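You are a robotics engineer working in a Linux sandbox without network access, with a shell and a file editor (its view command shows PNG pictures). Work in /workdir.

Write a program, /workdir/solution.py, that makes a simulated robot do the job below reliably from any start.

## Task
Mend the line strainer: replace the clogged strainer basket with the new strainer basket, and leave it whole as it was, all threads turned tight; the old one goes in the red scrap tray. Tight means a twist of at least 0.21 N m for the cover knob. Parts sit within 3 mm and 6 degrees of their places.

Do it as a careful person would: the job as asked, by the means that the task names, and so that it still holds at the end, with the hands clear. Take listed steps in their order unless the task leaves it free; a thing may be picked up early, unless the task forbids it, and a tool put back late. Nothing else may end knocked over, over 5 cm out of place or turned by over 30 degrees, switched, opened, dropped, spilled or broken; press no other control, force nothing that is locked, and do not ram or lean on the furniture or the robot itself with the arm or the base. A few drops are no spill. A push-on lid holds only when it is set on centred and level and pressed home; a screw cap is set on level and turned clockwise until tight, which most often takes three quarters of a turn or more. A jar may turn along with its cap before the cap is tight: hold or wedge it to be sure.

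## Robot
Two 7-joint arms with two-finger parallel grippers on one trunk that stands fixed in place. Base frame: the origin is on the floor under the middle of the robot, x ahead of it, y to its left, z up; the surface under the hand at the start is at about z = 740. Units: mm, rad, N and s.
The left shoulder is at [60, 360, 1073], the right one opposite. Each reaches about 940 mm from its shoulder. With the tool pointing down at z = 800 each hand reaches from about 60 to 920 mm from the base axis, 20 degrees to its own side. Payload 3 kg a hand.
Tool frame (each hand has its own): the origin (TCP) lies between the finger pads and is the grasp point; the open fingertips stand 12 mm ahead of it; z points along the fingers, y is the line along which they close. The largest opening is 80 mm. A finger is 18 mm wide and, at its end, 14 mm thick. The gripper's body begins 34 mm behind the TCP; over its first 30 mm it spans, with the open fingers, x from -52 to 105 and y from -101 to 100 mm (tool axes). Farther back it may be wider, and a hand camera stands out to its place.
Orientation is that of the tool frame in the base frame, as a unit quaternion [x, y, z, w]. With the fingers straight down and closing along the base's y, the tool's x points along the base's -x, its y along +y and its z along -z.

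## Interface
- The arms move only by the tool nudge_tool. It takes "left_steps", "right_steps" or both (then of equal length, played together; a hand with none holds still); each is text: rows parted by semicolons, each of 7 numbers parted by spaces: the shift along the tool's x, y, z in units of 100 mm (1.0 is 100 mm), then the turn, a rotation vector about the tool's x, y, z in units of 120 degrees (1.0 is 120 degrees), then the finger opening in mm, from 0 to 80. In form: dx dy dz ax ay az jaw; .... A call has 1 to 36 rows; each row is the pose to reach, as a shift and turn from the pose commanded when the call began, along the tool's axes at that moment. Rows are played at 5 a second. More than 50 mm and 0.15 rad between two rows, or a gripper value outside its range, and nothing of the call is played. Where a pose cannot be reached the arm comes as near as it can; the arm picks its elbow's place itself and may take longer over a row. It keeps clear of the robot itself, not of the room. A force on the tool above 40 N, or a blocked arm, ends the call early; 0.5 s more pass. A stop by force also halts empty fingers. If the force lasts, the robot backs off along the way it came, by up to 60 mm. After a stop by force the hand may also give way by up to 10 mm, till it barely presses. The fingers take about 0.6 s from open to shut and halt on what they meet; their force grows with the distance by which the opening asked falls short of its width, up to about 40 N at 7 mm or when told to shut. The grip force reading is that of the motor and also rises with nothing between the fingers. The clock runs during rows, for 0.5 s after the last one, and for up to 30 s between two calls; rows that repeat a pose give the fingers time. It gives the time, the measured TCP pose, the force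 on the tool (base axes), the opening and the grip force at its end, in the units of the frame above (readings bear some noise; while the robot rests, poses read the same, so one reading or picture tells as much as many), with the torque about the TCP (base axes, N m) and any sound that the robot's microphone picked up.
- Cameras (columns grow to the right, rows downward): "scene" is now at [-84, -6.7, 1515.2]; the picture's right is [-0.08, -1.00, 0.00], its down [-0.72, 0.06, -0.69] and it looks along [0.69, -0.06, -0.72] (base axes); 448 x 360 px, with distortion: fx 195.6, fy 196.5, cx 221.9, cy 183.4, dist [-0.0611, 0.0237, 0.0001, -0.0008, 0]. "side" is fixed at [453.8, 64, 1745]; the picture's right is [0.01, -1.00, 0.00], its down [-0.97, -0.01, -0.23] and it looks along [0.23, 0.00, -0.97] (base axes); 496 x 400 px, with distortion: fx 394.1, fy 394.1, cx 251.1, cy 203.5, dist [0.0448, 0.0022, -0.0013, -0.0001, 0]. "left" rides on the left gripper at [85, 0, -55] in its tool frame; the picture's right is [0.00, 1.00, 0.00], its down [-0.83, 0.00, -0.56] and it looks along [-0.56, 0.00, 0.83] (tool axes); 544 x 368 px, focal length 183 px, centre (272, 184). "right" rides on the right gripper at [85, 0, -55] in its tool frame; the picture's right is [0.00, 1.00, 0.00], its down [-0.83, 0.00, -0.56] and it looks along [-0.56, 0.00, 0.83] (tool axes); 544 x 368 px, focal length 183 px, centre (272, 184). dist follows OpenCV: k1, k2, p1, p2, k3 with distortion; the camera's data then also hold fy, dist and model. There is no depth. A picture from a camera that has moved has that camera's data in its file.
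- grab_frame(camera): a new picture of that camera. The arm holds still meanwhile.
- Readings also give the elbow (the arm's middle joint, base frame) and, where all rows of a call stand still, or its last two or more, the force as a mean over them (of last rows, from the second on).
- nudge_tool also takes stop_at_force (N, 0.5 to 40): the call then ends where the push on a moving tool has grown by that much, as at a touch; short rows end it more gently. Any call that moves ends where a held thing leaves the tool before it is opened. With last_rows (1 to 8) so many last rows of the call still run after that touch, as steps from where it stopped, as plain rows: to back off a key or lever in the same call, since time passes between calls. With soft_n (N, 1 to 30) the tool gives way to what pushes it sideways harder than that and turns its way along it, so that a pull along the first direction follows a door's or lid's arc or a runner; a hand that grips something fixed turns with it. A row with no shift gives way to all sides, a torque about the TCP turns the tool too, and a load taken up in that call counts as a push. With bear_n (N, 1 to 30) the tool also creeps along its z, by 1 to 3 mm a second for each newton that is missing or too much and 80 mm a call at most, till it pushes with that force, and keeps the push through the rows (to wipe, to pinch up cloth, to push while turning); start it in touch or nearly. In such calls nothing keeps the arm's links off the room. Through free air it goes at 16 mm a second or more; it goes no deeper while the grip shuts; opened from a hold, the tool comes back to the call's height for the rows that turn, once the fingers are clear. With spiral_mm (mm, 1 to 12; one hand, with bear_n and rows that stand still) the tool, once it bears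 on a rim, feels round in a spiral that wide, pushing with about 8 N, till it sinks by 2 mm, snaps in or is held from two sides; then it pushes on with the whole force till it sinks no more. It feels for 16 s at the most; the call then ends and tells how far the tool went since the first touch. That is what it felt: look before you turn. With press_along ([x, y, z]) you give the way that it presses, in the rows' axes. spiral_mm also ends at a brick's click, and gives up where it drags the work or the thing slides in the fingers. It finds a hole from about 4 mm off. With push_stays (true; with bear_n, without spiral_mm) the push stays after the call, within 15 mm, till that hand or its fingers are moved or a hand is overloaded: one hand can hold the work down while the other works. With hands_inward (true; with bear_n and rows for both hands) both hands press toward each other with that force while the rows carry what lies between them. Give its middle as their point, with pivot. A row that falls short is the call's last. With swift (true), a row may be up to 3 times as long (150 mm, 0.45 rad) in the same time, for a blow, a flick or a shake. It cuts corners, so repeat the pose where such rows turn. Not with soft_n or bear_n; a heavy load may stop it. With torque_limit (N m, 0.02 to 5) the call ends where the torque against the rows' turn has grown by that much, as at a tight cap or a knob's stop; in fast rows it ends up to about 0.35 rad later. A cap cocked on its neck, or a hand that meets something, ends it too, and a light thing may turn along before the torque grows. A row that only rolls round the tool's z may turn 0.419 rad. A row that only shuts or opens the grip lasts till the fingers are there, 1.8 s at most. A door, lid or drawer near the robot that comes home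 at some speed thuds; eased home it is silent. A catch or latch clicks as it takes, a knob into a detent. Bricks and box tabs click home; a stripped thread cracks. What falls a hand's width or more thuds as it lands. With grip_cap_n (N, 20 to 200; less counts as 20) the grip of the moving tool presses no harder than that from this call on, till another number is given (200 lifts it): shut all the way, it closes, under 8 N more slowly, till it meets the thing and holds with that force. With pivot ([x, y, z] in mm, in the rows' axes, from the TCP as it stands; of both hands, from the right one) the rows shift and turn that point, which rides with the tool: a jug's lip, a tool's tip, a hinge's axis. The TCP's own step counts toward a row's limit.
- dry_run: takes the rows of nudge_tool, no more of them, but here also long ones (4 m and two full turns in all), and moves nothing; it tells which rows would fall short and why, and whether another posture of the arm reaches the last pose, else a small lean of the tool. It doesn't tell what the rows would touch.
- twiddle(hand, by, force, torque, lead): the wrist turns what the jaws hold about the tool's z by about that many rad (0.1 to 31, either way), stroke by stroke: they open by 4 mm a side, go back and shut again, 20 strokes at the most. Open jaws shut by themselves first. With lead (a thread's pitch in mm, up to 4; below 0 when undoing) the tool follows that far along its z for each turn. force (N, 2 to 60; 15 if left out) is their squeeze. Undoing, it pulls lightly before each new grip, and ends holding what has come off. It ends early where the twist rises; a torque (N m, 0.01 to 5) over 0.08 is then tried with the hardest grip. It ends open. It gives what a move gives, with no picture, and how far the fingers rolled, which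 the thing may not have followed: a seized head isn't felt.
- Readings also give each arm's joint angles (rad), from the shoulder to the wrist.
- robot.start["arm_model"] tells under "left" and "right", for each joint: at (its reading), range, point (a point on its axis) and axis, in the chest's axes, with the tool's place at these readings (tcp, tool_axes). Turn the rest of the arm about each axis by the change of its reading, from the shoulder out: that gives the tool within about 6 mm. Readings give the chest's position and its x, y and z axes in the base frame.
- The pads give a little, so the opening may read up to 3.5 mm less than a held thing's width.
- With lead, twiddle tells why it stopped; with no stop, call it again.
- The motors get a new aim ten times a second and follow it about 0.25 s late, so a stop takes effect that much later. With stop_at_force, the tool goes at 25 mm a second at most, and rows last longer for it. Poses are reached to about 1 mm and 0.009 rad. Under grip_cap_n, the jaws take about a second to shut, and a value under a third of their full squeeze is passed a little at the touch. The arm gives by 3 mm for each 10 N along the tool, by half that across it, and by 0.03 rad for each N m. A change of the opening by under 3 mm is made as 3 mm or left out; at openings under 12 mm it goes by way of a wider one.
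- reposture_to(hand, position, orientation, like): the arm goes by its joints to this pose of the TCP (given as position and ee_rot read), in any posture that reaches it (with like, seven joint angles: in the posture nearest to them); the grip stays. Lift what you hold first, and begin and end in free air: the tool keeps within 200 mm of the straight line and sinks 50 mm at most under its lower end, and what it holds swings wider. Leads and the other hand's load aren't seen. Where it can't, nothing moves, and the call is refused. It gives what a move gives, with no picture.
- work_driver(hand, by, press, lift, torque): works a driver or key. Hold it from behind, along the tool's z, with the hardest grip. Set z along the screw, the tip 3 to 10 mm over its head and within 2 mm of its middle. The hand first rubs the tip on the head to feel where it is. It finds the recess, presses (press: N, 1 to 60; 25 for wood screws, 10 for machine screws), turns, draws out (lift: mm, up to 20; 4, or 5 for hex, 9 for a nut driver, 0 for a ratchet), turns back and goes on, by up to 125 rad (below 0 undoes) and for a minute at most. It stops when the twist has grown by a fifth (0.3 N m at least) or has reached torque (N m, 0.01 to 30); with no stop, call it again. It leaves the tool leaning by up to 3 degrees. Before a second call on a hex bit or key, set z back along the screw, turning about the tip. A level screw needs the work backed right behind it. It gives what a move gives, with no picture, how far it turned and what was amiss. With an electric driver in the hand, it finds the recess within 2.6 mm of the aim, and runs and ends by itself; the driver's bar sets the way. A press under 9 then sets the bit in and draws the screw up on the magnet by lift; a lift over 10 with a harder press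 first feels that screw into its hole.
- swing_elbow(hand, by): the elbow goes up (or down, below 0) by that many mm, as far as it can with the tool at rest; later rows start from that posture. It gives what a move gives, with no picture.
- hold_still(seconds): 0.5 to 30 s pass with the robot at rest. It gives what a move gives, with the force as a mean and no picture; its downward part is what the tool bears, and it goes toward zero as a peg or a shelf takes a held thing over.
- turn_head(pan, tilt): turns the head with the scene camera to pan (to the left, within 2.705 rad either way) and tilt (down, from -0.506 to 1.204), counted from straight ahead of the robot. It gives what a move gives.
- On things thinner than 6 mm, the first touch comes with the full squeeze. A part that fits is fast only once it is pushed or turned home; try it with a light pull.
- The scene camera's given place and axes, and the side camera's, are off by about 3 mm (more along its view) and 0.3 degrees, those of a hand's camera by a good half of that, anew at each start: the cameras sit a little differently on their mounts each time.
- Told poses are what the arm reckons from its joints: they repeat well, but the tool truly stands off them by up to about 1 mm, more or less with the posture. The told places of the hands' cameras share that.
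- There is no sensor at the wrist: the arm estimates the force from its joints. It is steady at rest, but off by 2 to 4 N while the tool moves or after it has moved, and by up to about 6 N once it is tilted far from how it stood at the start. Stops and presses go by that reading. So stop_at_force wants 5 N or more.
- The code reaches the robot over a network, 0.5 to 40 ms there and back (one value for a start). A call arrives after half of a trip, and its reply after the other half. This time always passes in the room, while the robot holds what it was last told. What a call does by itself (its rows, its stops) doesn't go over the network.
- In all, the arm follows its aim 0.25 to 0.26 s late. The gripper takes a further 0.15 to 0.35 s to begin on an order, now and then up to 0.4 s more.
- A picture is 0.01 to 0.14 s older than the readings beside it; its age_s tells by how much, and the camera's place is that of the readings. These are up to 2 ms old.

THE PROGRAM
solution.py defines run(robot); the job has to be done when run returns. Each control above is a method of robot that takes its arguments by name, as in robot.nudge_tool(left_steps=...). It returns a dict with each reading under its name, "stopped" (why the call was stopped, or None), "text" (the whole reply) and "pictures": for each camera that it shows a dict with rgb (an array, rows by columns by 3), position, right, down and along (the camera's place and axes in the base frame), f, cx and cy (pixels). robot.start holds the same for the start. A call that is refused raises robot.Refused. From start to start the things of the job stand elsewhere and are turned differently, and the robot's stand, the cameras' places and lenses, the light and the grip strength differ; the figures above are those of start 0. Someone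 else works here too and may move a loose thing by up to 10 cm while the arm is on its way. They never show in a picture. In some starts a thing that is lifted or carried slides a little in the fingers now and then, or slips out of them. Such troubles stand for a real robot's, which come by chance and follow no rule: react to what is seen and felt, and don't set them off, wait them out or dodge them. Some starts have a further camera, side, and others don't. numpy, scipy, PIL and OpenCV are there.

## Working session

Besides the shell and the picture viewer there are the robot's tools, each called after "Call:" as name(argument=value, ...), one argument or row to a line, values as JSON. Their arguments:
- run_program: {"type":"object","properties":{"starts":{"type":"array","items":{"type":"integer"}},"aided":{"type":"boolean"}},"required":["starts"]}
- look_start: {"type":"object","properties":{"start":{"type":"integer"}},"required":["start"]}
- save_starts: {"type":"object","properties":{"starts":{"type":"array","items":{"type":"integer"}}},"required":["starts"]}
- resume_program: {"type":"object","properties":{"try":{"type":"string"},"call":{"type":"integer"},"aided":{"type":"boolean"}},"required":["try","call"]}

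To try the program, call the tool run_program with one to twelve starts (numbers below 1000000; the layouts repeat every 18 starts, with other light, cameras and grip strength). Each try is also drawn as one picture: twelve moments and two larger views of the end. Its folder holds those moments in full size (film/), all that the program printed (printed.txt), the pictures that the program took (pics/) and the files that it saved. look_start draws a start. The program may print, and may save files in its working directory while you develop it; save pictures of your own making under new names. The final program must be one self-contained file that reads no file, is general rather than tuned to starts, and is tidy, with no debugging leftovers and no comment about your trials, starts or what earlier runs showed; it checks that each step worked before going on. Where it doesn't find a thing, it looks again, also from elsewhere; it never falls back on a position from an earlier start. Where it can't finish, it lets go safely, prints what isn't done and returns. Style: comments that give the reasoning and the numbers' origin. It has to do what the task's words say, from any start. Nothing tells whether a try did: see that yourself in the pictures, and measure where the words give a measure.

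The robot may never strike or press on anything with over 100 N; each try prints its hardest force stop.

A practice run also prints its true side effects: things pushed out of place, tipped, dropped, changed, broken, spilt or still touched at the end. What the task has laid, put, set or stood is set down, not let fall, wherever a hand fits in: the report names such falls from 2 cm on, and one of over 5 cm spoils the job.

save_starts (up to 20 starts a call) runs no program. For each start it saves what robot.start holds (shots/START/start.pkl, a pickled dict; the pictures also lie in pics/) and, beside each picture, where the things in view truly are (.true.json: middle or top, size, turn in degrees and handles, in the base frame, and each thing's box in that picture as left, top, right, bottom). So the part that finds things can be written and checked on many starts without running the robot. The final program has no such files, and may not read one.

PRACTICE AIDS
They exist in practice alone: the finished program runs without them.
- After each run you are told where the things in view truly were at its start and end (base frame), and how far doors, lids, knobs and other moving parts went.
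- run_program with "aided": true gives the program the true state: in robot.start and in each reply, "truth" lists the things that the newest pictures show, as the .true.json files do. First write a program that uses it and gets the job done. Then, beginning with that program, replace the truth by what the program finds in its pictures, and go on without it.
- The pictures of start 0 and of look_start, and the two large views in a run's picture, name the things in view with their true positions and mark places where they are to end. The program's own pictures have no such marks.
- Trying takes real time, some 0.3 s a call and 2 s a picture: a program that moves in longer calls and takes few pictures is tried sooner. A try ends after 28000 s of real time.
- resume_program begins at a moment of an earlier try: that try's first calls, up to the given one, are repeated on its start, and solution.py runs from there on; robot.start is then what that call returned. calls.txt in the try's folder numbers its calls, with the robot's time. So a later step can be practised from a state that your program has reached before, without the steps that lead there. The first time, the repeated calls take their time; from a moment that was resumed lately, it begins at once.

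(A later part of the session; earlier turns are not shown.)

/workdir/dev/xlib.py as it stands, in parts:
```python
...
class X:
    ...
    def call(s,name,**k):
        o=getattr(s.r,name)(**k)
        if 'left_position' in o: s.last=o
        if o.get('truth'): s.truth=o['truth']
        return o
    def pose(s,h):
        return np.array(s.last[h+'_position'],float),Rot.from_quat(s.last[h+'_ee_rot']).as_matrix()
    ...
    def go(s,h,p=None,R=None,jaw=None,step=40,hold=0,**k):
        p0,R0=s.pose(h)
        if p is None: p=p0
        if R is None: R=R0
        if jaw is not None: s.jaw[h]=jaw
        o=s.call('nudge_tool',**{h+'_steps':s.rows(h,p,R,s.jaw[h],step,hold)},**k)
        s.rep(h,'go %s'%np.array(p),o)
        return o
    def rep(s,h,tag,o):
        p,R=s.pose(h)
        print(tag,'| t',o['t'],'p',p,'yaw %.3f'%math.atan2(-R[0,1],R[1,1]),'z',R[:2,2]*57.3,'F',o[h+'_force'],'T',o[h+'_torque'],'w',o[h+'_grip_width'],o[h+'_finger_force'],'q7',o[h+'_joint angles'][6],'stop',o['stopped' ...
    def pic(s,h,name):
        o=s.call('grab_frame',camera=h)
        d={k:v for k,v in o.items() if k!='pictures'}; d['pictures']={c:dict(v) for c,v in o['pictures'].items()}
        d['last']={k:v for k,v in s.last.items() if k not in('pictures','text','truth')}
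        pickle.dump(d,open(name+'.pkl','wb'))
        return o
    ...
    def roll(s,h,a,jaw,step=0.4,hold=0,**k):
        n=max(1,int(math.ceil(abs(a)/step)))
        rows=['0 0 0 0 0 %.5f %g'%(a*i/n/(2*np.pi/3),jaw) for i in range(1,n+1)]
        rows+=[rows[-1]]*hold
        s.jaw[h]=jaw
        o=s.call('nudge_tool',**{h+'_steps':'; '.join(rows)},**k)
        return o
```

```bash
cd /workdir; grep -v "641.0, 351\|^right\|^left\|^chest\|^head" runs/007_start0/printed.txt | cut -c1-170 | sed 's/\[32.0, 32.0, 18.0\]//; s/\[150.0, 110.0, 118.0\]//; s/stop None \[\]//'
```

```text
t: 630.3
go [719.3 108.  858.5] | t 631.5 p [719.7 107.7 858.3] yaw 2.244 z [ 0.16 -0.2 ] F [0.5, -0.8, 0.1] T [0.17, -0.07, -0.02] w 44.0 0.1 q7 -3.335 
shut | t 632.6 p [719.7 107.8 858.3] yaw 2.244 z [ 0.16 -0.2 ] F [0.6, -0.7, 0.1] T [0.16, -0.07, -0.03] w 31.2 40.3 q7 -3.335 
roll | t 634.5 p [716.8 108.7 858.1] yaw 1.684 z [0.49 0.03] F [-9.9, -2.5, 1.2] T [0.18, 0.01, 0.0] w 31.2 40.0 q7 -3.644 
   T cover knob [717.0, 109.0, 853.0]  4.0 0 [844.0, 862.0]
   T strainer housing [718.0, 51.0, 799.0]  -89.0 0 [740.0, 858.0]
open | t 636.0 p [716.8 108.7 858.2] yaw 1.681 z [0.49 0.03] F [-0.1, -2.0, -0.1] T [0.1, 0.14, 0.0] w 42.2 0.1 q7 -3.646 
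back | t 638.7 p [719.2 109.3 858.2] yaw -0.387 z [0.47 0.02] F [-0.3, -2.2, -0.2] T [0.27, 0.02, -0.05] w 42.2 0.0 q7 0.531 
shut | t 640.5 p [718.8 108.6 857.8] yaw -0.389 z [ 0.34 -0.07] F [-2.5, -2.2, 0.6] T [0.07, 0.02, 0.01] w 31.0 39.8 q7 0.527 
r | t 641.8 p [718.7 108.5 857.8] yaw -0.468 z [ 0.33 -0.08] F [-3.6, -2.1, 0.8] T [0.19, -0.02, 0.02] w 31.0 39.8 q7 0.449 
   T cover knob [717.0, 109.0, 853.0]  -1.0 0 [844.0, 862.0]
   T strainer housing [718.0, 51.0, 799.0]  -89.0 0 [740.0, 858.0]
r | t 643.1 p [718.6 108.3 857.8] yaw -0.547 z [ 0.33 -0.09] F [-2.7, -3.4, -0.2] T [0.22, 0.08, -0.05] w 31.0 40.3 q7 0.37 
r | t 644.5 p [718.5 108.2 857.8] yaw -0.624 z [ 0.33 -0.11] F [-2.1, -3.8, -0.2] T [0.28, 0.17, 0.04] w 31.0 40.0 q7 0.291 
r | t 645.8 p [718.4 108.1 857.7] yaw -0.707 z [ 0.32 -0.12] F [-3.7, -2.5, 0.5] T [0.16, -0.09, -0.11] w 31.0 40.3 q7 0.211 
   T cover knob [717.0, 109.0, 853.0]  -14.0 0 [844.0, 862.0]
   T strainer housing [718.0, 51.0, 799.0]  -89.0 0 [740.0, 858.0]
r | t 647.1 p [718.2 107.9 857.9] yaw -0.788 z [ 0.32 -0.13] F [-2.6, -0.5, 0.1] T [0.03, -0.14, 0.09] w 31.0 39.9 q7 0.134 
r | t 648.4 p [718.1 107.8 857.9] yaw -0.867 z [ 0.31 -0.14] F [-4.4, -2.3, 0.9] T [0.19, -0.11, -0.1] w 31.0 39.6 q7 0.054 
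r | t 649.7 p [718.  107.7 857.9] yaw -0.947 z [ 0.31 -0.16] F [-3.6, -2.8, 1.1] T [0.18, -0.11, 0.01] w 31.0 40.3 q7 -0.026 
   T cover knob [717.0, 109.0, 853.0]  -28.0 0 [844.0, 862.0]
   T strainer housing [718.0, 51.0, 799.0]  -89.0 0 [740.0, 858.0]
r | t 651.0 p [717.8 107.6 857.9] yaw -1.028 z [ 0.24 -0.27] F [-4.7, -2.7, -0.3] T [0.14, -0.22, 0.17] w 31.0 40.1 q7 -0.106 
r | t 652.3 p [717.7 107.6 857.9] yaw -1.110 z [ 0.23 -0.28] F [-6.2, -3.6, -0.3] T [0.19, 0.13, -0.07] w 31.0 39.9 q7 -0.188 
r | t 653.6 p [717.6 107.7 857.6] yaw -1.191 z [ 0.22 -0.29] F [-5.8, -3.0, 0.7] T [-0.03, 0.0, -0.05] w 31.0 39.7 q7 -0.267 
   T cover knob [717.0, 109.0, 853.0]  -42.0 0 [844.0, 862.0]
   T strainer housing [718.0, 51.0, 799.0]  -89.0 0 [740.0, 858.0]
r | t 654.9 p [717.5 107.6 857.6] yaw -1.267 z [ 0.21 -0.3 ] F [-5.7, -4.7, -0.5] T [0.29, -0.24, -0.1] w 31.0 39.7 q7 -0.34 
r | t 656.2 p [717.3 107.6 857.5] yaw -1.347 z [ 0.2 -0.3] F [-4.4, -3.4, 0.5] T [0.11, 0.13, -0.16] w 31.0 40.1 q7 -0.422 
r | t 657.5 p [717.2 107.6 857.5] yaw -1.428 z [-0.05 -0.41] F [-4.5, -4.6, 0.7] T [-0.05, 0.29, -0.06] w 31.0 39.9 q7 -0.504 
   T cover knob [717.0, 109.0, 853.0]  -56.0 0 [844.0, 862.0]
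   T strainer housing [718.0, 51.0, 799.0]  -89.0 0 [740.0, 858.0]
r | t 658.8 p [716.8 107.4 857.7] yaw -1.509 z [-0.15 -0.33] F [-4.6, -3.5, 1.0] T [0.11, 0.44, 0.0] w 31.0 40.3 q7 -0.585 
r | t 660.1 p [716.7 107.4 857.7] yaw -1.585 z [-0.49 -0.32] F [-7.6, -2.1, 1.2] T [0.16, 0.27, 0.01] w 31.0 40.3 q7 -0.661 
r | t 661.5 p [716.5 107.4 857.7] yaw -1.674 z [-0.33 -0.15] F [-8.5, -4.0, 0.1] T [0.33, 0.35, -0.08] w 31.0 40.1 q7 -0.749 
   T cover knob [717.0, 109.0, 853.0]  -70.0 0 [844.0, 862.0]
   T strainer housing [718.0, 51.0, 799.0]  -89.0 0 [740.0, 858.0]
r | t 662.8 p [716.4 107.5 857.7] yaw -1.744 z [-0.26 -0.22] F [-7.6, -1.4, 1.4] T [0.03, 0.47, 0.02] w 31.0 39.6 q7 -0.819 
r | t 664.1 p [716.5 107.5 857.6] yaw -1.832 z [-0.18 -0.14] F [-8.7, -0.5, 1.4] T [0.27, 0.33, -0.02] w 31.0 40.5 q7 -0.904 
r | t 665.4 p [716.4 107.6 857.6] yaw -1.912 z [-0.09 -0.07] F [-7.5, -2.9, 1.0] T [0.45, 0.33, -0.07] w 31.0 40.5 q7 -0.979 
   T cover knob [717.0, 109.0, 853.0]  -84.0 0 [844.0, 862.0]
   T strainer housing [718.0, 51.0, 799.0]  -89.0 0 [740.0, 858.0]
r | t 666.7 p [716.2 107.6 857.6] yaw -1.991 z [-0.25 -0.03] F [-9.1, -1.0, 0.4] T [0.04, 0.2, 0.21] w 31.0 39.5 q7 -1.059 
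r | t 668.0 p [716.1 107.7 857.5] yaw -2.067 z [-0.26 -0.02] F [-8.1, -1.8, 0.2] T [0.16, 0.28, 0.04] w 31.0 40.2 q7 -1.134 
r | t 669.3 p [716.6 108.  857.5] yaw -2.149 z [-0.16  0.05] F [-8.9, -0.4, 0.5] T [0.2, 0.17, 0.06] w 31.0 40.6 q7 -1.216 
   T cover knob [717.0, 109.0, 853.0]  -98.0 0 [844.0, 862.0]
   T strainer housing [718.0, 51.0, 799.0]  -89.0 0 [740.0, 858.0]
r | t 670.6 p [716.4 108.1 857.5] yaw -2.229 z [-0.2   0.16] F [-9.5, -0.6, 0.7] T [0.22, 0.13, 0.02] w 31.0 40.3 q7 -1.299 
r | t 671.9 p [716.4 108.2 857.5] yaw -2.307 z [-0.15  0.06] F [-9.2, 0.3, 0.6] T [0.25, 0.19, 0.07] w 31.0 39.5 q7 -1.375 
r | t 673.2 p [716.4 108.3 857.5] yaw -2.388 z [-0.19  0.17] F [-8.2, -0.7, 1.0] T [0.37, 0.23, 0.13] w 31.0 39.9 q7 -1.454 
   T cover knob [718.0, 109.0, 853.0]  -111.0 0 [844.0, 862.0]
   T strainer housing [718.0, 51.0, 799.0]  -89.0 0 [740.0, 858.0]
r | t 674.5 p [716.5 108.5 857.5] yaw -2.467 z [-0.18  0.18] F [-9.1, -1.2, 1.1] T [0.34, 0.34, 0.06] w 31.0 39.7 q7 -1.531 
r | t 675.8 p [716.4 108.6 857.5] yaw -2.547 z [-0.18  0.19] F [-7.4, -2.4, 0.4] T [0.44, 0.36, 0.05] w 31.0 39.8 q7 -1.613 
r | t 677.1 p [716.3 108.8 857.4] yaw -2.626 z [-0.17  0.19] F [-10.0, 2.1, -0.7] T [0.43, 0.01, 0.16] w 31.0 40.4 q7 -1.691 
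   T cover knob [718.0, 110.0, 853.0]  -125.0 0 [844.0, 862.0]
   T strainer housing [718.0, 52.0, 799.0]  -90.0 0 [740.0, 858.0]
r | t 678.5 p [716.4 109.  857.4] yaw -2.710 z [-0.19  0.31] F [-9.4, 0.4, 0.4] T [0.53, 0.13, 0.0] w 31.0 40.0 q7 -1.775 
r | t 679.8 p [716.3 109.1 857.4] yaw -2.790 z [-0.15  0.21] F [-7.8, -0.3, 0.0] T [0.58, 0.31, -0.08] w 31.0 39.8 q7 -1.854 
r | t 681.1 p [716.3 109.2 857.4] yaw -2.869 z [-0.14  0.21] F [-9.1, -0.4, 0.2] T [0.62, 0.04, -0.02] w 31.0 39.8 q7 -1.93 
   T cover knob [718.0, 110.0, 852.0]  -139.0 0 [843.0, 861.0]
   T strainer housing [719.0, 52.0, 799.0]  -90.0 0 [740.0, 858.0]
r | t 682.4 p [716.5 109.5 857.5] yaw -2.945 z [-0.03  0.34] F [-8.6, 1.4, -0.3] T [0.26, 0.08, -0.05] w 31.0 40.1 q7 -2.009 
r | t 683.7 p [716.5 109.7 857.5] yaw -3.025 z [-0.02  0.34] F [-8.8, 0.7, 0.5] T [0.44, 0.14, -0.08] w 31.0 40.5 q7 -2.089 
r | t 685.0 p [716.7 109.8 857.5] yaw -3.106 z [0.11 0.35] F [-9.7, 1.2, -0.6] T [0.6, -0.02, 0.12] w 31.0 39.9 q7 -2.168 
   T cover knob [718.0, 110.0, 852.0]  -153.0 0 [843.0, 861.0]
   T strainer housing [719.0, 52.0, 799.0]  -90.0 0 [740.0, 858.0]
r | t 686.3 p [717.6 110.  857.5] yaw 3.098 z [0.23 0.22] F [-7.4, 2.2, -0.5] T [0.36, 0.11, 0.09] w 31.0 40.3 q7 -2.246 
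r | t 687.6 p [717.6 110.2 857.5] yaw 3.018 z [0.36 0.21] F [-8.5, 1.7, -0.2] T [0.5, -0.24, 0.1] w 31.0 40.6 q7 -2.327 
r | t 688.9 p [717.6 110.3 857.5] yaw 2.939 z [0.25 0.2 ] F [-8.3, 3.7, 0.2] T [0.49, -0.15, 0.06] w 31.0 40.0 q7 -2.405 
   T cover knob [719.0, 110.0, 852.0]  -167.0 0 [843.0, 861.0]
   T strainer housing [719.0, 52.0, 799.0]  -90.0 0 [740.0, 858.0]
r | t 690.2 p [717.7 110.4 857.5] yaw 2.859 z [0.28 0.31] F [-7.1, 1.5, 0.8] T [0.37, -0.23, -0.13] w 31.0 40.5 q7 -2.485 
r | t 691.5 p [717.6 110.5 857.5] yaw 2.777 z [0.31 0.41] F [-7.8, 4.2, 0.2] T [0.48, -0.2, 0.0] w 31.0 40.4 q7 -2.566 
r | t 692.8 p [717.7 110.6 857.5] yaw 2.694 z [0.35 0.51] F [-9.0, 4.0, -1.0] T [0.47, -0.13, 0.01] w 31.0 40.2 q7 -2.646 
   T cover knob [719.0, 110.0, 852.0]  179.0 0 [843.0, 861.0]
   T strainer housing [719.0, 52.0, 799.0]  -90.0 0 [740.0, 858.0]
r | t 694.2 p [717.8 110.7 857.4] yaw 2.622 z [0.4  0.61] F [-8.0, 4.5, -0.3] T [0.42, -0.16, 0.14] w 31.0 40.4 q7 -2.721 
r | t 695.5 p [718.1 110.9 857.5] yaw 2.539 z [0.46 0.34] F [-8.6, 3.7, 0.0] T [0.47, -0.12, 0.07] w 31.0 39.9 q7 -2.805 
r | t 696.8 p [718.3 111.1 857.2] yaw 2.456 z [0.44 0.21] F [-8.6, 5.3, 1.5] T [0.31, -0.33, -0.12] w 31.0 40.1 q7 -2.887 
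   T cover knob [719.0, 110.0, 852.0]  165.0 0 [843.0, 861.0]
   T strainer housing [719.0, 52.0, 799.0]  -90.0 0 [740.0, 858.0]
r | t 698.1 p [718.5 111.2 857.2] yaw 2.382 z [0.55 0.15] F [-4.9, 1.9, -0.1] T [0.5, -0.04, 0.05] w 31.0 40.0 q7 -2.96 
r | t 699.4 p [718.6 111.3 857.2] yaw 2.295 z [ 0.62 -0.03] F [-5.7, 3.1, 0.7] T [0.21, -0.24, 0.0] w 31.0 39.8 q7 -3.046 
```

```bash
cd /workdir; tail -1 runs/007_start0/calls.txt; cat > dev/e1.py <<'E'
def run(robot):
    x=X(robot); h='left'
    x.rep=lambda h,tag,o: print(tag,'p',x.pose(h)[0],'F',o[h+'_force'],'Tz',o[h+'_torque'][2],'q7',o[h+'_joint angles'][6],(o['stopped'] or '')[:90], [l for l in o['text'].split('\n') if 'sound' in l or 'heard' in l])
    def sh():
        x.pic(h,'a'); print('    ',[(t['name'][:7],t['centre'],t['yaw']) for t in x.truth if t['name']=='strainer housing' or (t['name']=='cover knob' and t['centre'][2]>800)])
    o=x.call('hold_still',seconds=0.5)
    o=x.roll(h,0,42)
    o=x.roll(h,-4.2,42); x.rep(h,'back',o)
    x.go(h,[719.6,110,857.5]); x.go(h,[719.6,110,857.5])
    o=x.roll(h,0,0); x.rep(h,'shut',o); sh()
    for i in range(40):
        o=x.roll(h,0.06,0,hold=2); x.rep(h,'r',o); 
        if i%3==2: sh()
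    o=x.roll(h,0,42); x.rep(h,'open',o); sh()
E
cat dev/xlib.py dev/e1.py > solution.py
```

```text
212 699.4 s nudge_tool
```

Call:
resume_program(
  try="007_start0",
  call=212,
  aided=true,
)

```text
start 0: the program ran to its end; ended at 754 s after 62 calls; force stops 0; side effects: none; picture: runs/008_start0/film.png
truly, at the start (base frame, mm): new strainer basket middle [595.0, 159.0, 789.0], turned 168.0 degrees; strainer cover middle [720.0, 50.0, 853.0], turned -90.0 degrees; cover knob middle [720.0, 108.0, 852.0], turned -90.0 degrees; cover knob middle [720.0, -8.0, 852.0], turned -90.0 degrees; red scrap tray top [704.0, -138.0, 744.0], turned -111.0 degrees; red scrap tray middle [704.0, -138.0, 755.0], turned -111.0 degrees; strainer housing middle [720.0, 50.0, 799.0], turned -90.0 degrees
truly, at the end (base frame, mm): strainer cover middle [720.0, 52.0, 853.0], turned -90.0 degrees; cover knob middle [719.0, 110.0, 852.0], turned 18.0 degrees; cover knob middle [641.0, 351.0, 749.0], turned -91.0 degrees; clogged strainer basket middle [704.0, -139.0, 793.0], turned -90.0 degrees; red scrap tray top [704.0, -138.0, 744.0], turned -111.0 degrees; strainer housing middle [719.0, 52.0, 799.0], turned -90.0 degrees; red scrap tray middle [704.0, -138.0, 755.0], turned -111.0 degrees; leaflet middle [1069.0, 49.0, 873.0], turned -87.0 degrees
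 857.9] F [0.0, -1.9, -0.5] Tz -0.03 q7 0.169  []
r p [719.3 110.4 857.9] F [1.2, -1.5, -0.2] Tz -0.1 q7 0.103  []
r p [719.3 110.5 857.9] F [1.7, -1.3, 0.6] Tz 0.21 q7 0.051  []
     [('cover k', [720.0, 110.0, 852.0], 94.0), ('straine', [719.0, 52.0, 799.0], -90.0)]
r p [719.4 110.5 857.9] F [2.9, -0.3, 0.5] Tz 0.05 q7 -0.009  []
r p [719.4 110.5 857.9] F [1.8, -2.1, -0.2] Tz -0.04 q7 -0.073  []
r p [719.4 110.5 857.9] F [1.6, -1.7, -0.3] Tz -0.17 q7 -0.129  []
     [('cover k', [720.0, 110.0, 852.0], 84.0), ('straine', [719.0, 52.0, 799.0], -90.0)]
r p [719.4 110.5 857.9] F [0.2, -1.2, -0.8] Tz 0.0 q7 -0.194  []
r p [719.5 110.4 858.1] F [3.2, -2.8, 0.3] Tz -0.05 q7 -0.251  []
r p [719.5 110.4 858. ] F [1.9, -0.9, 0.8] Tz -0.13 q7 -0.311  []
     [('cover k', [720.0, 110.0, 852.0], 73.0), ('straine', [719.0, 52.0, 799.0], -90.0)]
r p [719.5 110.4 858. ] F [1.6, -0.5, 0.5] Tz -0.06 q7 -0.365  []
r p [719.5 110.4 858. ] F [1.7, -2.6, -0.5] Tz -0.04 q7 -0.429  []
r p [719.6 110.4 858. ] F [3.2, -2.1, -0.6] Tz 0.06 q7 -0.489  []
     [('cover k', [720.0, 110.0, 852.0], 63.0), ('straine', [719.0, 52.0, 799.0], -90.0)]
r p [719.6 110.4 858. ] F [2.1, -0.8, 0.1] Tz -0.05 q7 -0.552  []
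r p [719.6 110.4 858. ] F [1.4, -2.9, 1.1] Tz 0.0 q7 -0.607  []
r p [719.7 110.4 858. ] F [0.9, -1.3, 0.9] Tz -0.13 q7 -0.67  []
     [('cover k', [720.0, 110.0, 852.0], 52.0), ('straine', [719.0, 52.0, 799.0], -90.0)]
r p [719.7 110.4 858. ] F [1.6, -0.9, 0.4] Tz 0.04 q7 -0.73  []
r p [719.7 110.4 858. ] F [1.1, -1.4, -1.2] Tz -0.01 q7 -0.785  []
r p [719.7 110.4 858. ] F [1.3, -2.1, 0.5] Tz 0.16 q7 -0.85  []
     [('cover k', [720.0, 110.0, 852.0], 42.0), ('straine', [719.0, 52.0, 799.0], -90.0)]
r p [719.8 110.4 858. ] F [0.9, -2.0, 0.2] Tz 0.16 q7 -0.908  []
r p [719.8 110.3 858. ] F [0.7, -1.7, 1.1] Tz 0.01 q7 -0.967  []
r p [719.8 110.3 858. ] F [2.5, -2.9, -0.9] Tz 0.07 q7 -1.025  []
     [('cover k', [720.0, 110.0, 852.0], 31.0), ('straine', [719.0, 52.0, 799.0], -90.0)]
r p [719.8 110.3 857.9] F [6.6, -1.7, 1.1] Tz 0.11 q7 -1.079  []
r p [719.8 110.3 857.9] F [7.0, -3.0, -0.5] Tz 0.2 q7 -1.143  []
r p [719.9 110.3 857.9] F [5.1, -1.9, 0.5] Tz 0.18 q7 -1.197  []
     [('cover k', [719.0, 110.0, 852.0], 21.0), ('straine', [719.0, 52.0, 799.0], -90.0)]
r p [719.9 110.3 857.9] F [5.7, -2.1, 0.2] Tz 0.18 q7 -1.255  []
open p [719.8 110.2 857.8] F [-0.4, -2.0, 0.6] Tz -0.01 q7 -1.253  []
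     [('cover k', [719.0, 110.0, 852.0], 18.0), ('straine', [719.0, 52.0, 799.0], -90.0)]
```

```bash
cd /workdir; head -32 runs/008_start0/printed.txt
```

```text
back p [719.9 109.2 858. ] F [0.2, -0.9, 1.3] Tz 0.02 q7 1.126  []
go [719.6 110.  857.5] p [719.7 109.7 857.3] F [0.5, -1.7, 0.4] Tz 0.18 q7 1.117  []
go [719.6 110.  857.5] p [719.7 109.7 857.3] F [0.5, -1.6, 0.4] Tz 0.18 q7 1.117  []
shut p [719.2 110.  858.1] F [0.1, -1.1, -1.1] Tz 0.16 q7 1.117  []
     [('cover k', [720.0, 110.0, 852.0], 156.0), ('straine', [719.0, 52.0, 799.0], -90.0)]
r p [719.2 110.  858.1] F [1.7, -2.0, -0.6] Tz 0.1 q7 1.061  []
r p [719.2 110.  858. ] F [0.2, -0.7, -0.2] Tz -0.01 q7 1.004  []
r p [719.2 110.1 858. ] F [-0.5, -1.5, -0.2] Tz -0.07 q7 0.941  []
     [('cover k', [720.0, 110.0, 852.0], 146.0), ('straine', [719.0, 52.0, 799.0], -90.0)]
r p [719.2 110.1 858. ] F [-0.8, -2.2, 1.0] Tz -0.15 q7 0.878  []
r p [719.2 110.1 858. ] F [-0.2, -2.1, -0.6] Tz 0.03 q7 0.82  []
r p [719.2 110.2 858. ] F [-0.6, -2.6, -0.4] Tz 0.01 q7 0.761  []
     [('cover k', [720.0, 110.0, 852.0], 135.0), ('straine', [719.0, 52.0, 799.0], -90.0)]
r p [719.2 110.2 858. ] F [0.4, -2.0, -0.5] Tz -0.02 q7 0.705  []
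r p [719.2 110.2 858. ] F [0.2, -2.1, -0.4] Tz 0.05 q7 0.648  []
r p [719.2 110.3 858. ] F [1.5, -1.8, 0.5] Tz -0.1 q7 0.581  []
     [('cover k', [720.0, 110.0, 852.0], 125.0), ('straine', [719.0, 52.0, 799.0], -90.0)]
r p [719.2 110.3 858. ] F [-0.1, -1.3, -0.8] Tz -0.04 q7 0.522  []
r p [719.2 110.3 858. ] F [-0.4, -1.0, -0.5] Tz -0.05 q7 0.463  []
r p [719.2 110.3 858. ] F [-0.3, -2.3, 1.6] Tz -0.09 q7 0.403  []
     [('cover k', [720.0, 110.0, 852.0], 115.0), ('straine', [719.0, 52.0, 799.0], -90.0)]
r p [719.2 110.4 857.9] F [0.0, -2.6, 1.4] Tz -0.18 q7 0.347  []
r p [719.3 110.4 857.9] F [-0.1, -1.0, 0.2] Tz -0.12 q7 0.288  []
r p [719.3 110.4 857.9] F [-0.6, 1.3, 0.4] Tz -0.01 q7 0.225  []
     [('cover k', [720.0, 110.0, 852.0], 105.0), ('straine', [719.0, 52.0, 799.0], -90.0)]
r p [719.3 110.4 857.9] F [0.0, -1.9, -0.5] Tz -0.03 q7 0.169  []
r p [719.3 110.4 857.9] F [1.2, -1.5, -0.2] Tz -0.1 q7 0.103  []
r p [719.3 110.5 857.9] F [1.7, -1.3, 0.6] Tz 0.21 q7 0.051  []
     [('cover k', [720.0, 110.0, 852.0], 94.0), ('straine', [719.0, 52.0, 799.0], -90.0)]
r p [719.4 110.5 857.9] F [2.9, -0.3, 0.5] Tz 0.05 q7 -0.009  []
r p [719.4 110.5 857.9] F [1.8, -2.1, -0.2] Tz -0.04 q7 -0.073  []
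r p [719.4 110.5 857.9] F [1.6, -1.7, -0.3] Tz -0.17 q7 -0.129  []
```

```bash
cd /workdir; tail -3 runs/008_start0/calls.txt; cat > dev/e1.py <<'E'
def run(robot):
    x=X(robot); h='left'
    x.rep=lambda h,tag,o: print(tag,'p',x.pose(h)[0],'F',o[h+'_force'],'Tz',o[h+'_torque'][2],'q7',o[h+'_joint angles'][6],(o['stopped'] or '')[:90], [l for l in o['text'].split('\n') if 'sound' in l or 'heard' in l])
    def sh():
        x.pic(h,'a'); print('    ',[(t['name'][:7],t['centre'],t['yaw']) for t in x.truth if t['name']=='strainer housing' or (t['name']=='cover knob' and t['centre'][2]>800)])
    for i in range(16):
        o=x.roll(h,0.05,0,hold=2); x.rep(h,'r',o); 
        if i%2==1: sh()
    o=x.roll(h,0,42); x.rep(h,'open',o); sh()
E
cat dev/xlib.py dev/e1.py > solution.py
```

```text
272 751.8 s nudge_tool
273 753.5 s nudge_tool
274 753.5 s grab_frame
```

Call:
resume_program(
  try="008_start0",
  call=272,
  aided=true,
)

```text
start 0: the program ran to its end; ended at 770 s after 26 calls; force stops 0; side effects: none; picture: runs/009_start0/film.png
truly, at the start (base frame, mm): new strainer basket middle [595.0, 159.0, 789.0], turned 168.0 degrees; strainer cover middle [720.0, 50.0, 853.0], turned -90.0 degrees; cover knob middle [720.0, 108.0, 852.0], turned -90.0 degrees; cover knob middle [720.0, -8.0, 852.0], turned -90.0 degrees; red scrap tray top [704.0, -138.0, 744.0], turned -111.0 degrees; red scrap tray middle [704.0, -138.0, 755.0], turned -111.0 degrees; strainer housing middle [720.0, 50.0, 799.0], turned -90.0 degrees
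truly, at the end (base frame, mm): strainer cover middle [720.0, 52.0, 853.0], turned -90.0 degrees; cover knob middle [719.0, 110.0, 852.0], turned -5.0 degrees; cover knob middle [641.0, 351.0, 749.0], turned -91.0 degrees; clogged strainer basket middle [704.0, -139.0, 793.0], turned -90.0 degrees; red scrap tray top [704.0, -138.0, 744.0], turned -111.0 degrees; strainer housing middle [719.0, 52.0, 799.0], turned -90.0 degrees; red scrap tray middle [704.0, -138.0, 755.0], turned -111.0 degrees; leaflet middle [1069.0, 49.0, 873.0], turned -87.0 degrees
r p [720.  110.3 857.9] F [2.6, 0.3, 1.5] Tz 0.17 q7 -1.307  []
r p [720.  110.2 857.9] F [4.5, -2.3, -0.2] Tz 0.26 q7 -1.351  []
     [('cover k', [719.0, 110.0, 852.0], 12.0), ('straine', [719.0, 52.0, 799.0], -90.0)]
r p [720.  110.2 857.9] F [6.6, -2.7, -0.5] Tz 0.38 q7 -1.398  []
r p [720.  110.2 857.9] F [5.7, -3.3, 1.1] Tz 0.45 q7 -1.447  []
     [('cover k', [719.0, 110.0, 852.0], 7.0), ('straine', [719.0, 52.0, 799.0], -90.0)]
r p [720.  110.1 857.9] F [5.0, -4.8, -0.9] Tz 0.22 q7 -1.497  []
r p [719.9 110.1 857.9] F [5.3, -4.2, 0.4] Tz 0.1 q7 -1.548  []
     [('cover k', [719.0, 110.0, 852.0], 3.0), ('straine', [719.0, 52.0, 799.0], -90.0)]
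r p [719.8 110.  857.9] F [4.9, -2.3, 1.9] Tz 0.29 q7 -1.593  []
r p [719.7 109.9 857.8] F [0.4, -3.9, 1.0] Tz 0.4 q7 -1.649  []
     [('cover k', [719.0, 110.0, 852.0], -1.0), ('straine', [719.0, 52.0, 799.0], -90.0)]
r p [719.7 109.9 857.8] F [0.6, -3.2, -0.9] Tz 0.36 q7 -1.695  []
r p [719.7 109.9 857.7] F [-1.1, -0.5, -0.2] Tz 0.18 q7 -1.744  []
     [('cover k', [719.0, 110.0, 852.0], -3.0), ('straine', [719.0, 52.0, 799.0], -90.0)]
r p [719.8 110.  857.7] F [0.5, -0.8, 0.0] Tz 0.24 q7 -1.799  []
r p [719.8 109.9 857.7] F [0.1, -1.9, 0.7] Tz 0.01 q7 -1.847  []
     [('cover k', [719.0, 110.0, 852.0], -4.0), ('straine', [719.0, 52.0, 799.0], -90.0)]
r p [719.7 109.9 857.7] F [-0.7, -1.8, 0.0] Tz 0.01 q7 -1.901  []
r p [719.7 109.9 857.6] F [0.8, -3.8, -0.7] Tz -0.21 q7 -1.953  []
     [('cover k', [719.0, 110.0, 852.0], -4.0), ('straine', [719.0, 52.0, 799.0], -90.0)]
r p [719.8 109.9 857.6] F [2.5, -3.3, -0.5] Tz 0.0 q7 -1.997  []
r p [719.9 109.9 857.5] F [0.5, -0.8, 0.3] Tz 0.31 q7 -2.044  []
     [('cover k', [719.0, 110.0, 852.0], -5.0), ('straine', [719.0, 52.0, 799.0], -90.0)]
open p [718.7 110.2 857.4] F [-0.5, -1.8, 0.1] Tz 0.09 q7 -2.051  []
     [('cover k', [719.0, 110.0, 852.0], -5.0), ('straine', [719.0, 52.0, 799.0], -90.0)]
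```

```bash
cd /workdir; tail -2 runs/009_start0/calls.txt; cat > dev/e1.py <<'E'
def run(robot):
    x=X(robot); h='left'
    x.rep=lambda *a:0
    def ky():
        x.pic(h,'a'); return [t['yaw'] for t in x.truth if t['name']=='strainer housing' or (t['name']=='cover knob' and t['centre'][2]>800)]
    def series(tag,a,n,m):
        for j in range(m):
            T=[];W=[]
            for i in range(n):
                o=x.roll(h,a,0); T.append(o[h+'_torque'][2]); W.append(o[h+'_grip_width'])
            print(tag,np.array(T),'mean %.2f'%np.mean(T),set(W),ky(),o[h+'_force'])
    x.roll(h,-3,42); x.go(h,[719.3,110.3,856.5]);x.go(h,[719.3,110.3,856.5]); x.roll(h,0,0)
    series('cw',0.04,6,6)
    series('ccw',-0.04,6,6)
    x.roll(h,0,42); p,R=x.pose(h); x.go(h,p+[0,0,50])
    for lim in (0.1,0.15,0.2,0.25):
      for step in (0.4,0.15):
        res=[]
        for i in range(5):
            q=x.last[h+'_joint angles'][6]; x.roll(h,q-1.5,42)
            o=x.roll(h,4,42,step=step,torque_limit=lim); res.append(round(1.5-o[h+'_joint angles'][6],2))
        print(lim,step,res)
E
cat dev/xlib.py dev/e1.py > solution.py
```

```text
297 770.4 s nudge_tool
298 770.5 s grab_frame
```

Call:
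resume_program(
  try="009_start0",
  call=297,
  aided=true,
)

```text
start 0: the program ran to its end; ended at 1051 s after 170 calls; force stops 0; side effects: none; picture: runs/010_start0/film.png
truly, at the start (base frame, mm): new strainer basket middle [595.0, 159.0, 789.0], turned 168.0 degrees; strainer cover middle [720.0, 50.0, 853.0], turned -90.0 degrees; cover knob middle [720.0, 108.0, 852.0], turned -90.0 degrees; cover knob middle [720.0, -8.0, 852.0], turned -90.0 degrees; red scrap tray top [704.0, -138.0, 744.0], turned -111.0 degrees; red scrap tray middle [704.0, -138.0, 755.0], turned -111.0 degrees; strainer housing middle [720.0, 50.0, 799.0], turned -90.0 degrees
truly, at the end (base frame, mm): strainer cover middle [720.0, 52.0, 853.0], turned -90.0 degrees; cover knob middle [719.0, 110.0, 852.0], turned 44.0 degrees; cover knob middle [641.0, 351.0, 749.0], turned -91.0 degrees; clogged strainer basket middle [704.0, -139.0, 793.0], turned -90.0 degrees; red scrap tray top [704.0, -138.0, 744.0], turned -111.0 degrees; strainer housing middle [719.0, 52.0, 799.0], turned -90.0 degrees; red scrap tray middle [704.0, -138.0, 755.0], turned -111.0 degrees; leaflet middle [1069.0, 49.0, 873.0], turned -87.0 degrees
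cw [0.48 0.38 0.31 0.44 0.5  0.48] mean 0.43 {31.2, 31.0} [-7.0, -90.0] [1.0, -5.9, -1.4]
cw [0.38 0.03 0.13 0.6  0.48 0.65] mean 0.38 {30.5, 30.8, 31.0} [-9.0, -90.0] [0.3, -6.0, -0.3]
cw [0.75 0.49 0.77 0.58 0.42 0.42] mean 0.57 {31.0, 30.5, 30.8} [-16.0, -90.0] [-2.9, -1.7, 2.8]
cw [0.49 0.57 0.76 0.53 0.45 0.35] mean 0.53 {31.2, 31.0} [-17.0, -90.0] [-0.6, -0.9, -1.0]
cw [0.4  0.13 0.3  0.48 0.83 0.73] mean 0.48 {30.5, 30.8, 31.0} [-18.0, -90.0] [-1.0, -0.3, 0.7]
cw [0.97 0.66 0.59 0.46 0.56 0.53] mean 0.63 {31.2, 30.8, 31.0} [-20.0, -90.0] [0.2, -1.3, 0.4]
ccw [-0.54 -0.65 -0.41 -0.25 -0.14 -0.17] mean -0.36 {31.0, 30.8, 31.2} [-19.0, -90.0] [-0.4, -1.0, 0.4]
ccw [ 0.08 -0.21 -0.52 -0.59 -0.22 -0.36] mean -0.30 {30.5} [-12.0, -90.0] [1.3, -0.7, 0.4]
ccw [-0.54 -0.1  -0.34 -0.15 -0.49 -0.35] mean -0.33 {30.5} [1.0, -90.0] [0.1, -2.7, 0.7]
ccw [-0.21 -0.19 -0.24 -0.12  0.04 -0.09] mean -0.13 {30.5} [15.0, -90.0] [1.1, -0.7, -0.5]
ccw [-0.27 -0.03 -0.01 -0.08 -0.07  0.  ] mean -0.08 {30.5} [30.0, -90.0] [-0.5, -1.8, 0.1]
ccw [ 0.01  0.   -0.14  0.07 -0.01  0.03] mean -0.01 {30.5} [44.0, -90.0] [-0.3, -4.6, 0.0]
0.1 0.4 [0.13, 0.46, 3.97, 4.0, 4.0]
0.1 0.15 [0.1, 1.95, 3.98, 0.1, 1.78]
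0.15 0.4 [1.12, 3.98, 0.2, 3.96, 1.09]
0.15 0.15 [3.97, 0.49, 2.88, 4.0, 0.3]
0.2 0.4 [3.94, 4.01, 3.99, 1.14, 3.97]
0.2 0.15 [3.99, 4.0, 4.0, 4.0, 4.0]
0.25 0.4 [4.0, 4.0, 4.0, 4.0, 4.0]
0.25 0.15 [4.0, 4.0, 4.0, 1.48, 3.98]
```

```bash
cd /workdir
python3 - <<'E'
import pickle,numpy as np,cv2
from PIL import Image, ImageDraw
ims=[]
for f,c in (('runs/004_start0/a4.pkl','left'),('runs/005_start0/r7.pkl','right')):
    d=pickle.load(open(f,'rb')); p=d['pictures'][c]; print(d['last'][c+'_grip_width'],d['last'][c+'_position'],p['position'])
    g=(255*(p['rgb']/255.)**0.6).astype(np.uint8)
    ims.append(cv2.resize(g[225:345,270:440],None,fx=5.5,fy=5.5,interpolation=cv2.INTER_CUBIC))
Image.fromarray(np.hstack(ims)).save('v/a.png')
E
```

```text
44.0 [640.8, 279.3, 899.8] [555.5 280.1 954.1]
39.5 [704.9, -137.5, 899.8] [ 619.9 -137.9  954.4]
```

View /workdir/v/a.png

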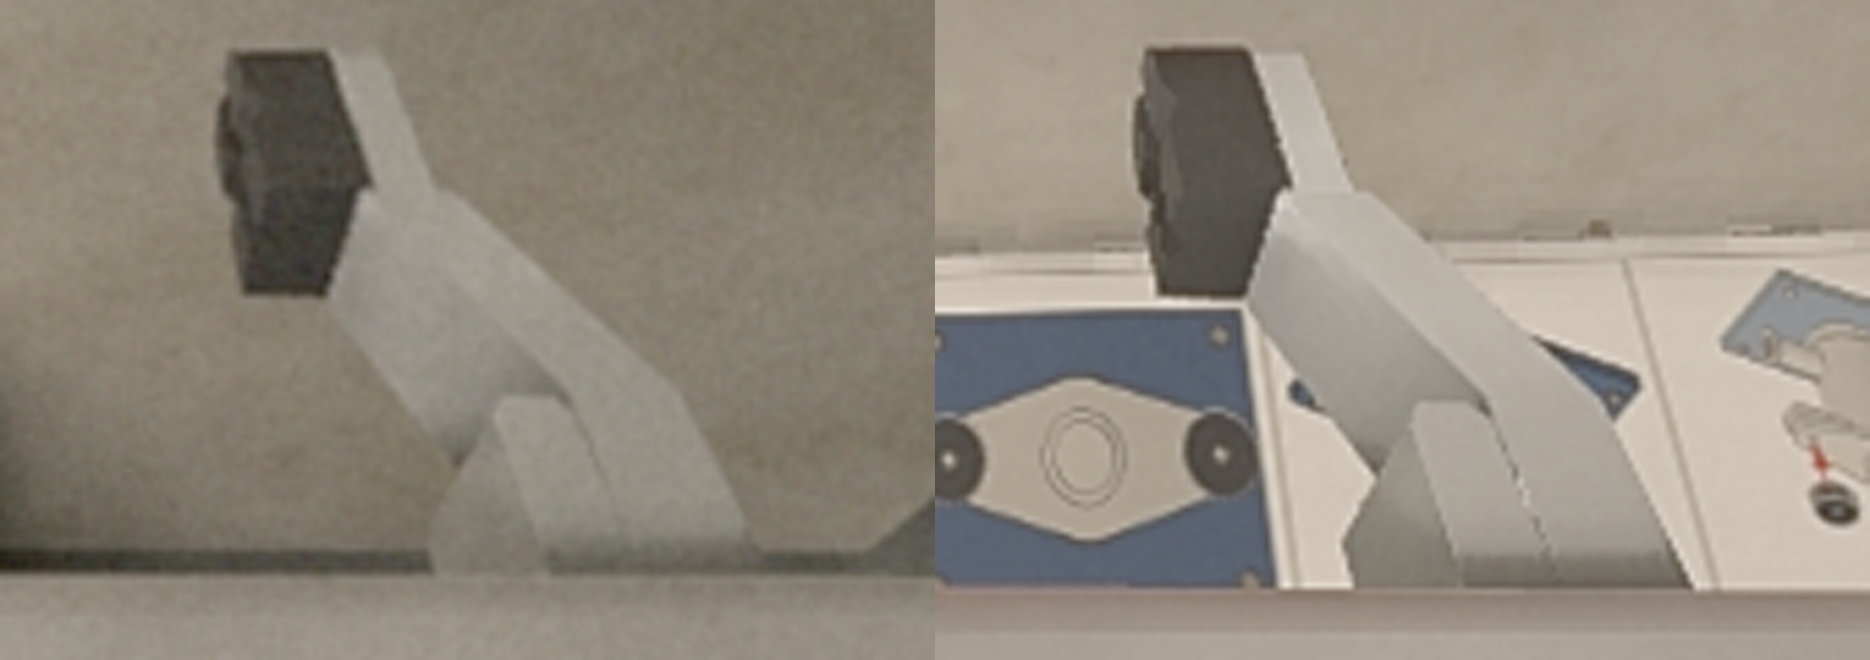

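```bash
cd /workdir; cat > dev/geo.py <<'E'
"""Dev only: measure dimensions by a bundle fit of rings and lines."""
import pickle, numpy as np, cv2, glob
from scipy.ndimage import map_coordinates
from scipy.optimize import least_squares
from scipy.spatial.transform import Rotation as Rot
from PIL import Image
np.set_printoptions(precision=2,suppress=True,linewidth=180)
A=np.arctan2(0.5634,0.8262)
MOUNT=np.array([[0,1,0],[-np.cos(A),0,-np.sin(A)],[-np.sin(A),0,np.cos(A)]]).T
MP=np.array([85,0,-55.])
def toolproj(P,c):
    X=((P-MP)@MOUNT-c[:3])@Rot.from_rotvec(c[3:6]).as_matrix()
    return 182.7*X[:,:2]/X[:,2:]+[271.5,183.5]
def match(g,uv,n,R,pol):
    s=np.arange(-R-1,R+1.01,0.25); t=np.stack([-n[:,1],n[:,0]],1)
    pr=0
    for k in (-1,0,1):
        q=uv[:,None]+n[:,None]*s[None,:,None]+k*t[:,None]
        pr=pr+map_coordinates(g,[q[...,1],q[...,0]],order=1,mode='nearest')
    d=(pr[:,6:]-pr[:,:-6]); s=s[3:-3]
    d=d*pol if pol else abs(d)
    i=np.clip(d.argmax(1),3,len(s)-4); r=np.arange(len(d))
    W=np.stack([np.maximum(d[r,i+k]-0.5*d[r,i],1e-6) for k in range(-3,4)],1)
    return s[i]+0.25*(W*np.arange(-3,4)).sum(1)/W.sum(1), d[r,i]/3
def pads(g,w):
    x1,x2,b,a,t1,t2,t3,t4=g
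    E=[]
    for s in (1,-1):
        y=lambda v:s*(w/2+v)
        E+=[((x1,y(2.5),b),(x1,y(t1-1.5),b)),((x1,y(t1),b-1.5),(x1,y(t2),-a+1.5)),((x1-3,y(t3),-a),(-x2+2,y(t4),-a)),((-x2,y(2),-a),(-x2,y(t4-1.5),-a))]
    P=[];T=[];C=[]
    for k,(p,q) in enumerate(E):
        p,q=np.array(p),np.array(q); u=np.linspace(0,1,8)[:,None]
        P.append(p+(q-p)*u); T.append(np.tile(q-p,(8,1))); C.append(np.tile([0,(1 if k<4 else -1)*(w/2+4),0],(8,1)))
    return np.vstack(P),np.vstack(T),np.vstack(C).astype(float)
def normals(uv,uv2,uc):
    t=uv2-uv; n=np.stack([t[:,1],-t[:,0]],1); n/=np.linalg.norm(n,axis=1)[:,None]
    return n*np.sign(((uv-uc)*n).sum(1))[:,None]
if __name__=='__main__':
    L=[];ang=[]
    for s in range(18):
        d=pickle.load(open(f'shots/{s}/start.pkl','rb'))
        for h in ('left','right'):
            p=d['pictures'][h]; L.append((p['rgb'].astype(np.float32).mean(2),80.0,len(L)))
            R=Rot.from_quat(d[h+'_ee_rot']).as_matrix(); ang.append(np.r_[R.T@p['along'],R.T@(p['position']-d[h+'_position'])])
    print(np.array2string(np.mean(ang,0),precision=4))
    for f,h in (('004_start0/a4','left'),('004_start0/a3','left'),('005_start0/n2','left'),('005_start0/r7','right'),('005_start0/r8','right')):
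        d=pickle.load(open(f'runs/{f}.pkl','rb')); L.append((d['pictures'][h]['rgb'].astype(np.float32).mean(2),d['last'][h+'_grip_width'],0 if h=='left' else 1))
    g=np.array([8.7,8.7,9.5,8.5,8.5,8.5,8.5,8.5]); C=np.zeros((36,6))
    for R in (7,6,4,3,2,2,2):
        obs=[]
        for im,w,k in L:
            P,T,c=pads(g,w); uv=toolproj(P,C[k]); n=normals(uv,toolproj(P+T*1e-3,C[k]),toolproj(c,C[k]))
            d,st=match(im,uv,n,R,1); obs.append((uv+n*d[:,None],n))
        def res(v,pri=True):
            g=v[:8]; c=v[8:].reshape(36,6)
            r=[((toolproj(pads(g,w)[0],c[k])-o)*n).sum(1) for (im,w,k),(o,n) in zip(L,obs)]
            if not pri: return np.array(r)
            return np.r_[np.concatenate(r)/0.3,(c/[1.5,1.5,2.5,.003,.003,.003]).ravel(),(g[:2]-8.75)/0.1]
        v=least_squares(res,np.r_[g,C.ravel()],loss='soft_l1',f_scale=2,max_nfev=6,x_scale=np.r_[np.ones(8),np.tile([1,1,1,.01,.01,.01],36)]).x
        g=v[:8]; C=v[8:].reshape(36,6); r=res(v,False); print(R,g,np.median(abs(r)))
    print(C.mean(0),C.std(0)*[1,1,1,57,57,57]); print(C[:2]*[1,1,1,57,57,57]); print(np.median(r,0).reshape(8,8)); print(np.median(abs(r),1)); print(np.median(r[36:].reshape(5,8,8),2))
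E
time python3 dev/geo.py
```

```text
[ -0.5623  -0.0004   0.8269  84.9643   0.1139 -54.4229]
7 [8.95 7.54 9.19 5.42 9.01 8.8  8.06 8.  ] 1.360769970585456
6 [9.16 7.83 9.05 6.07 9.02 9.15 7.94 7.92] 0.34908708689156487
4 [8.89 7.94 9.26 5.96 9.13 9.31 7.96 7.94] 0.11961094130237104
3 [8.56 8.46 9.58 5.58 9.22 9.39 8.12 8.11] 0.09696217316247817
2 [8.55 8.44 9.6  5.57 9.24 9.4  8.12 8.11] 0.09257766042801899
2 [8.55 8.44 9.61 5.56 9.24 9.4  8.12 8.11] 0.09235099991860497
2 [8.55 8.44 9.61 5.57 9.24 9.4  8.11 8.11] 0.09092361442428021
[ 0.17  0.16  0.3  -0.   -0.   -0.  ] [0.96 0.93 1.72 0.12 0.16 0.12]
[[ 0.39 -0.7  -1.72 -0.27 -0.11  0.06]
 [-0.05  0.84  0.03  0.08 -0.04 -0.2 ]]
[[ 0.09  0.06  0.04  0.02 -0.03 -0.06 -0.1  -0.07]
 [-0.01 -0.02  0.02 -0.    0.04  0.02  0.04  0.08]
 [ 0.01 -0.03 -0.06 -0.05 -0.03 -0.01 -0.02 -0.03]
 [ 0.16  0.12  0.06  0.04 -0.03 -0.08 -0.08 -0.1 ]
 [ 0.1   0.09  0.04 -0.01  0.   -0.05 -0.07 -0.07]
 [ 0.05  0.   -0.02 -0.04 -0.04 -0.05 -0.07 -0.05]
 [ 0.03  0.04  0.02  0.02  0.02  0.03  0.01 -0.02]
 [ 0.07  0.06  0.    0.01 -0.02 -0.05 -0.11 -0.14]]
[0.07 0.06 0.07 0.08 0.1  0.16 0.09 0.06 0.1  0.11 0.23 0.08 0.1  0.08 0.06 0.11 0.07 0.11 0.19 0.1  0.09 0.07 0.09 0.08 0.17 0.09 0.1  0.09 0.1  0.73 0.08 0.09 0.07 0.05 0.09
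 0.13 0.07 0.06 0.09 0.09 0.09]
[[ 0.1   0.04 -0.06  0.09  0.04 -0.11  0.05  0.15]
 [-0.    0.04 -0.08  0.11  0.03 -0.12 -0.    0.17]
 [ 0.09 -0.    0.08  0.16  0.11  0.02  0.02  0.18]
 [-0.11 -0.11  0.08  0.04  0.05 -0.05  0.15  0.06]
 [-0.03 -0.09  0.11  0.06  0.05 -0.09  0.11 -0.07]]
real	0m48.237s
user	0m53.826s
sys	0m0.288s
```

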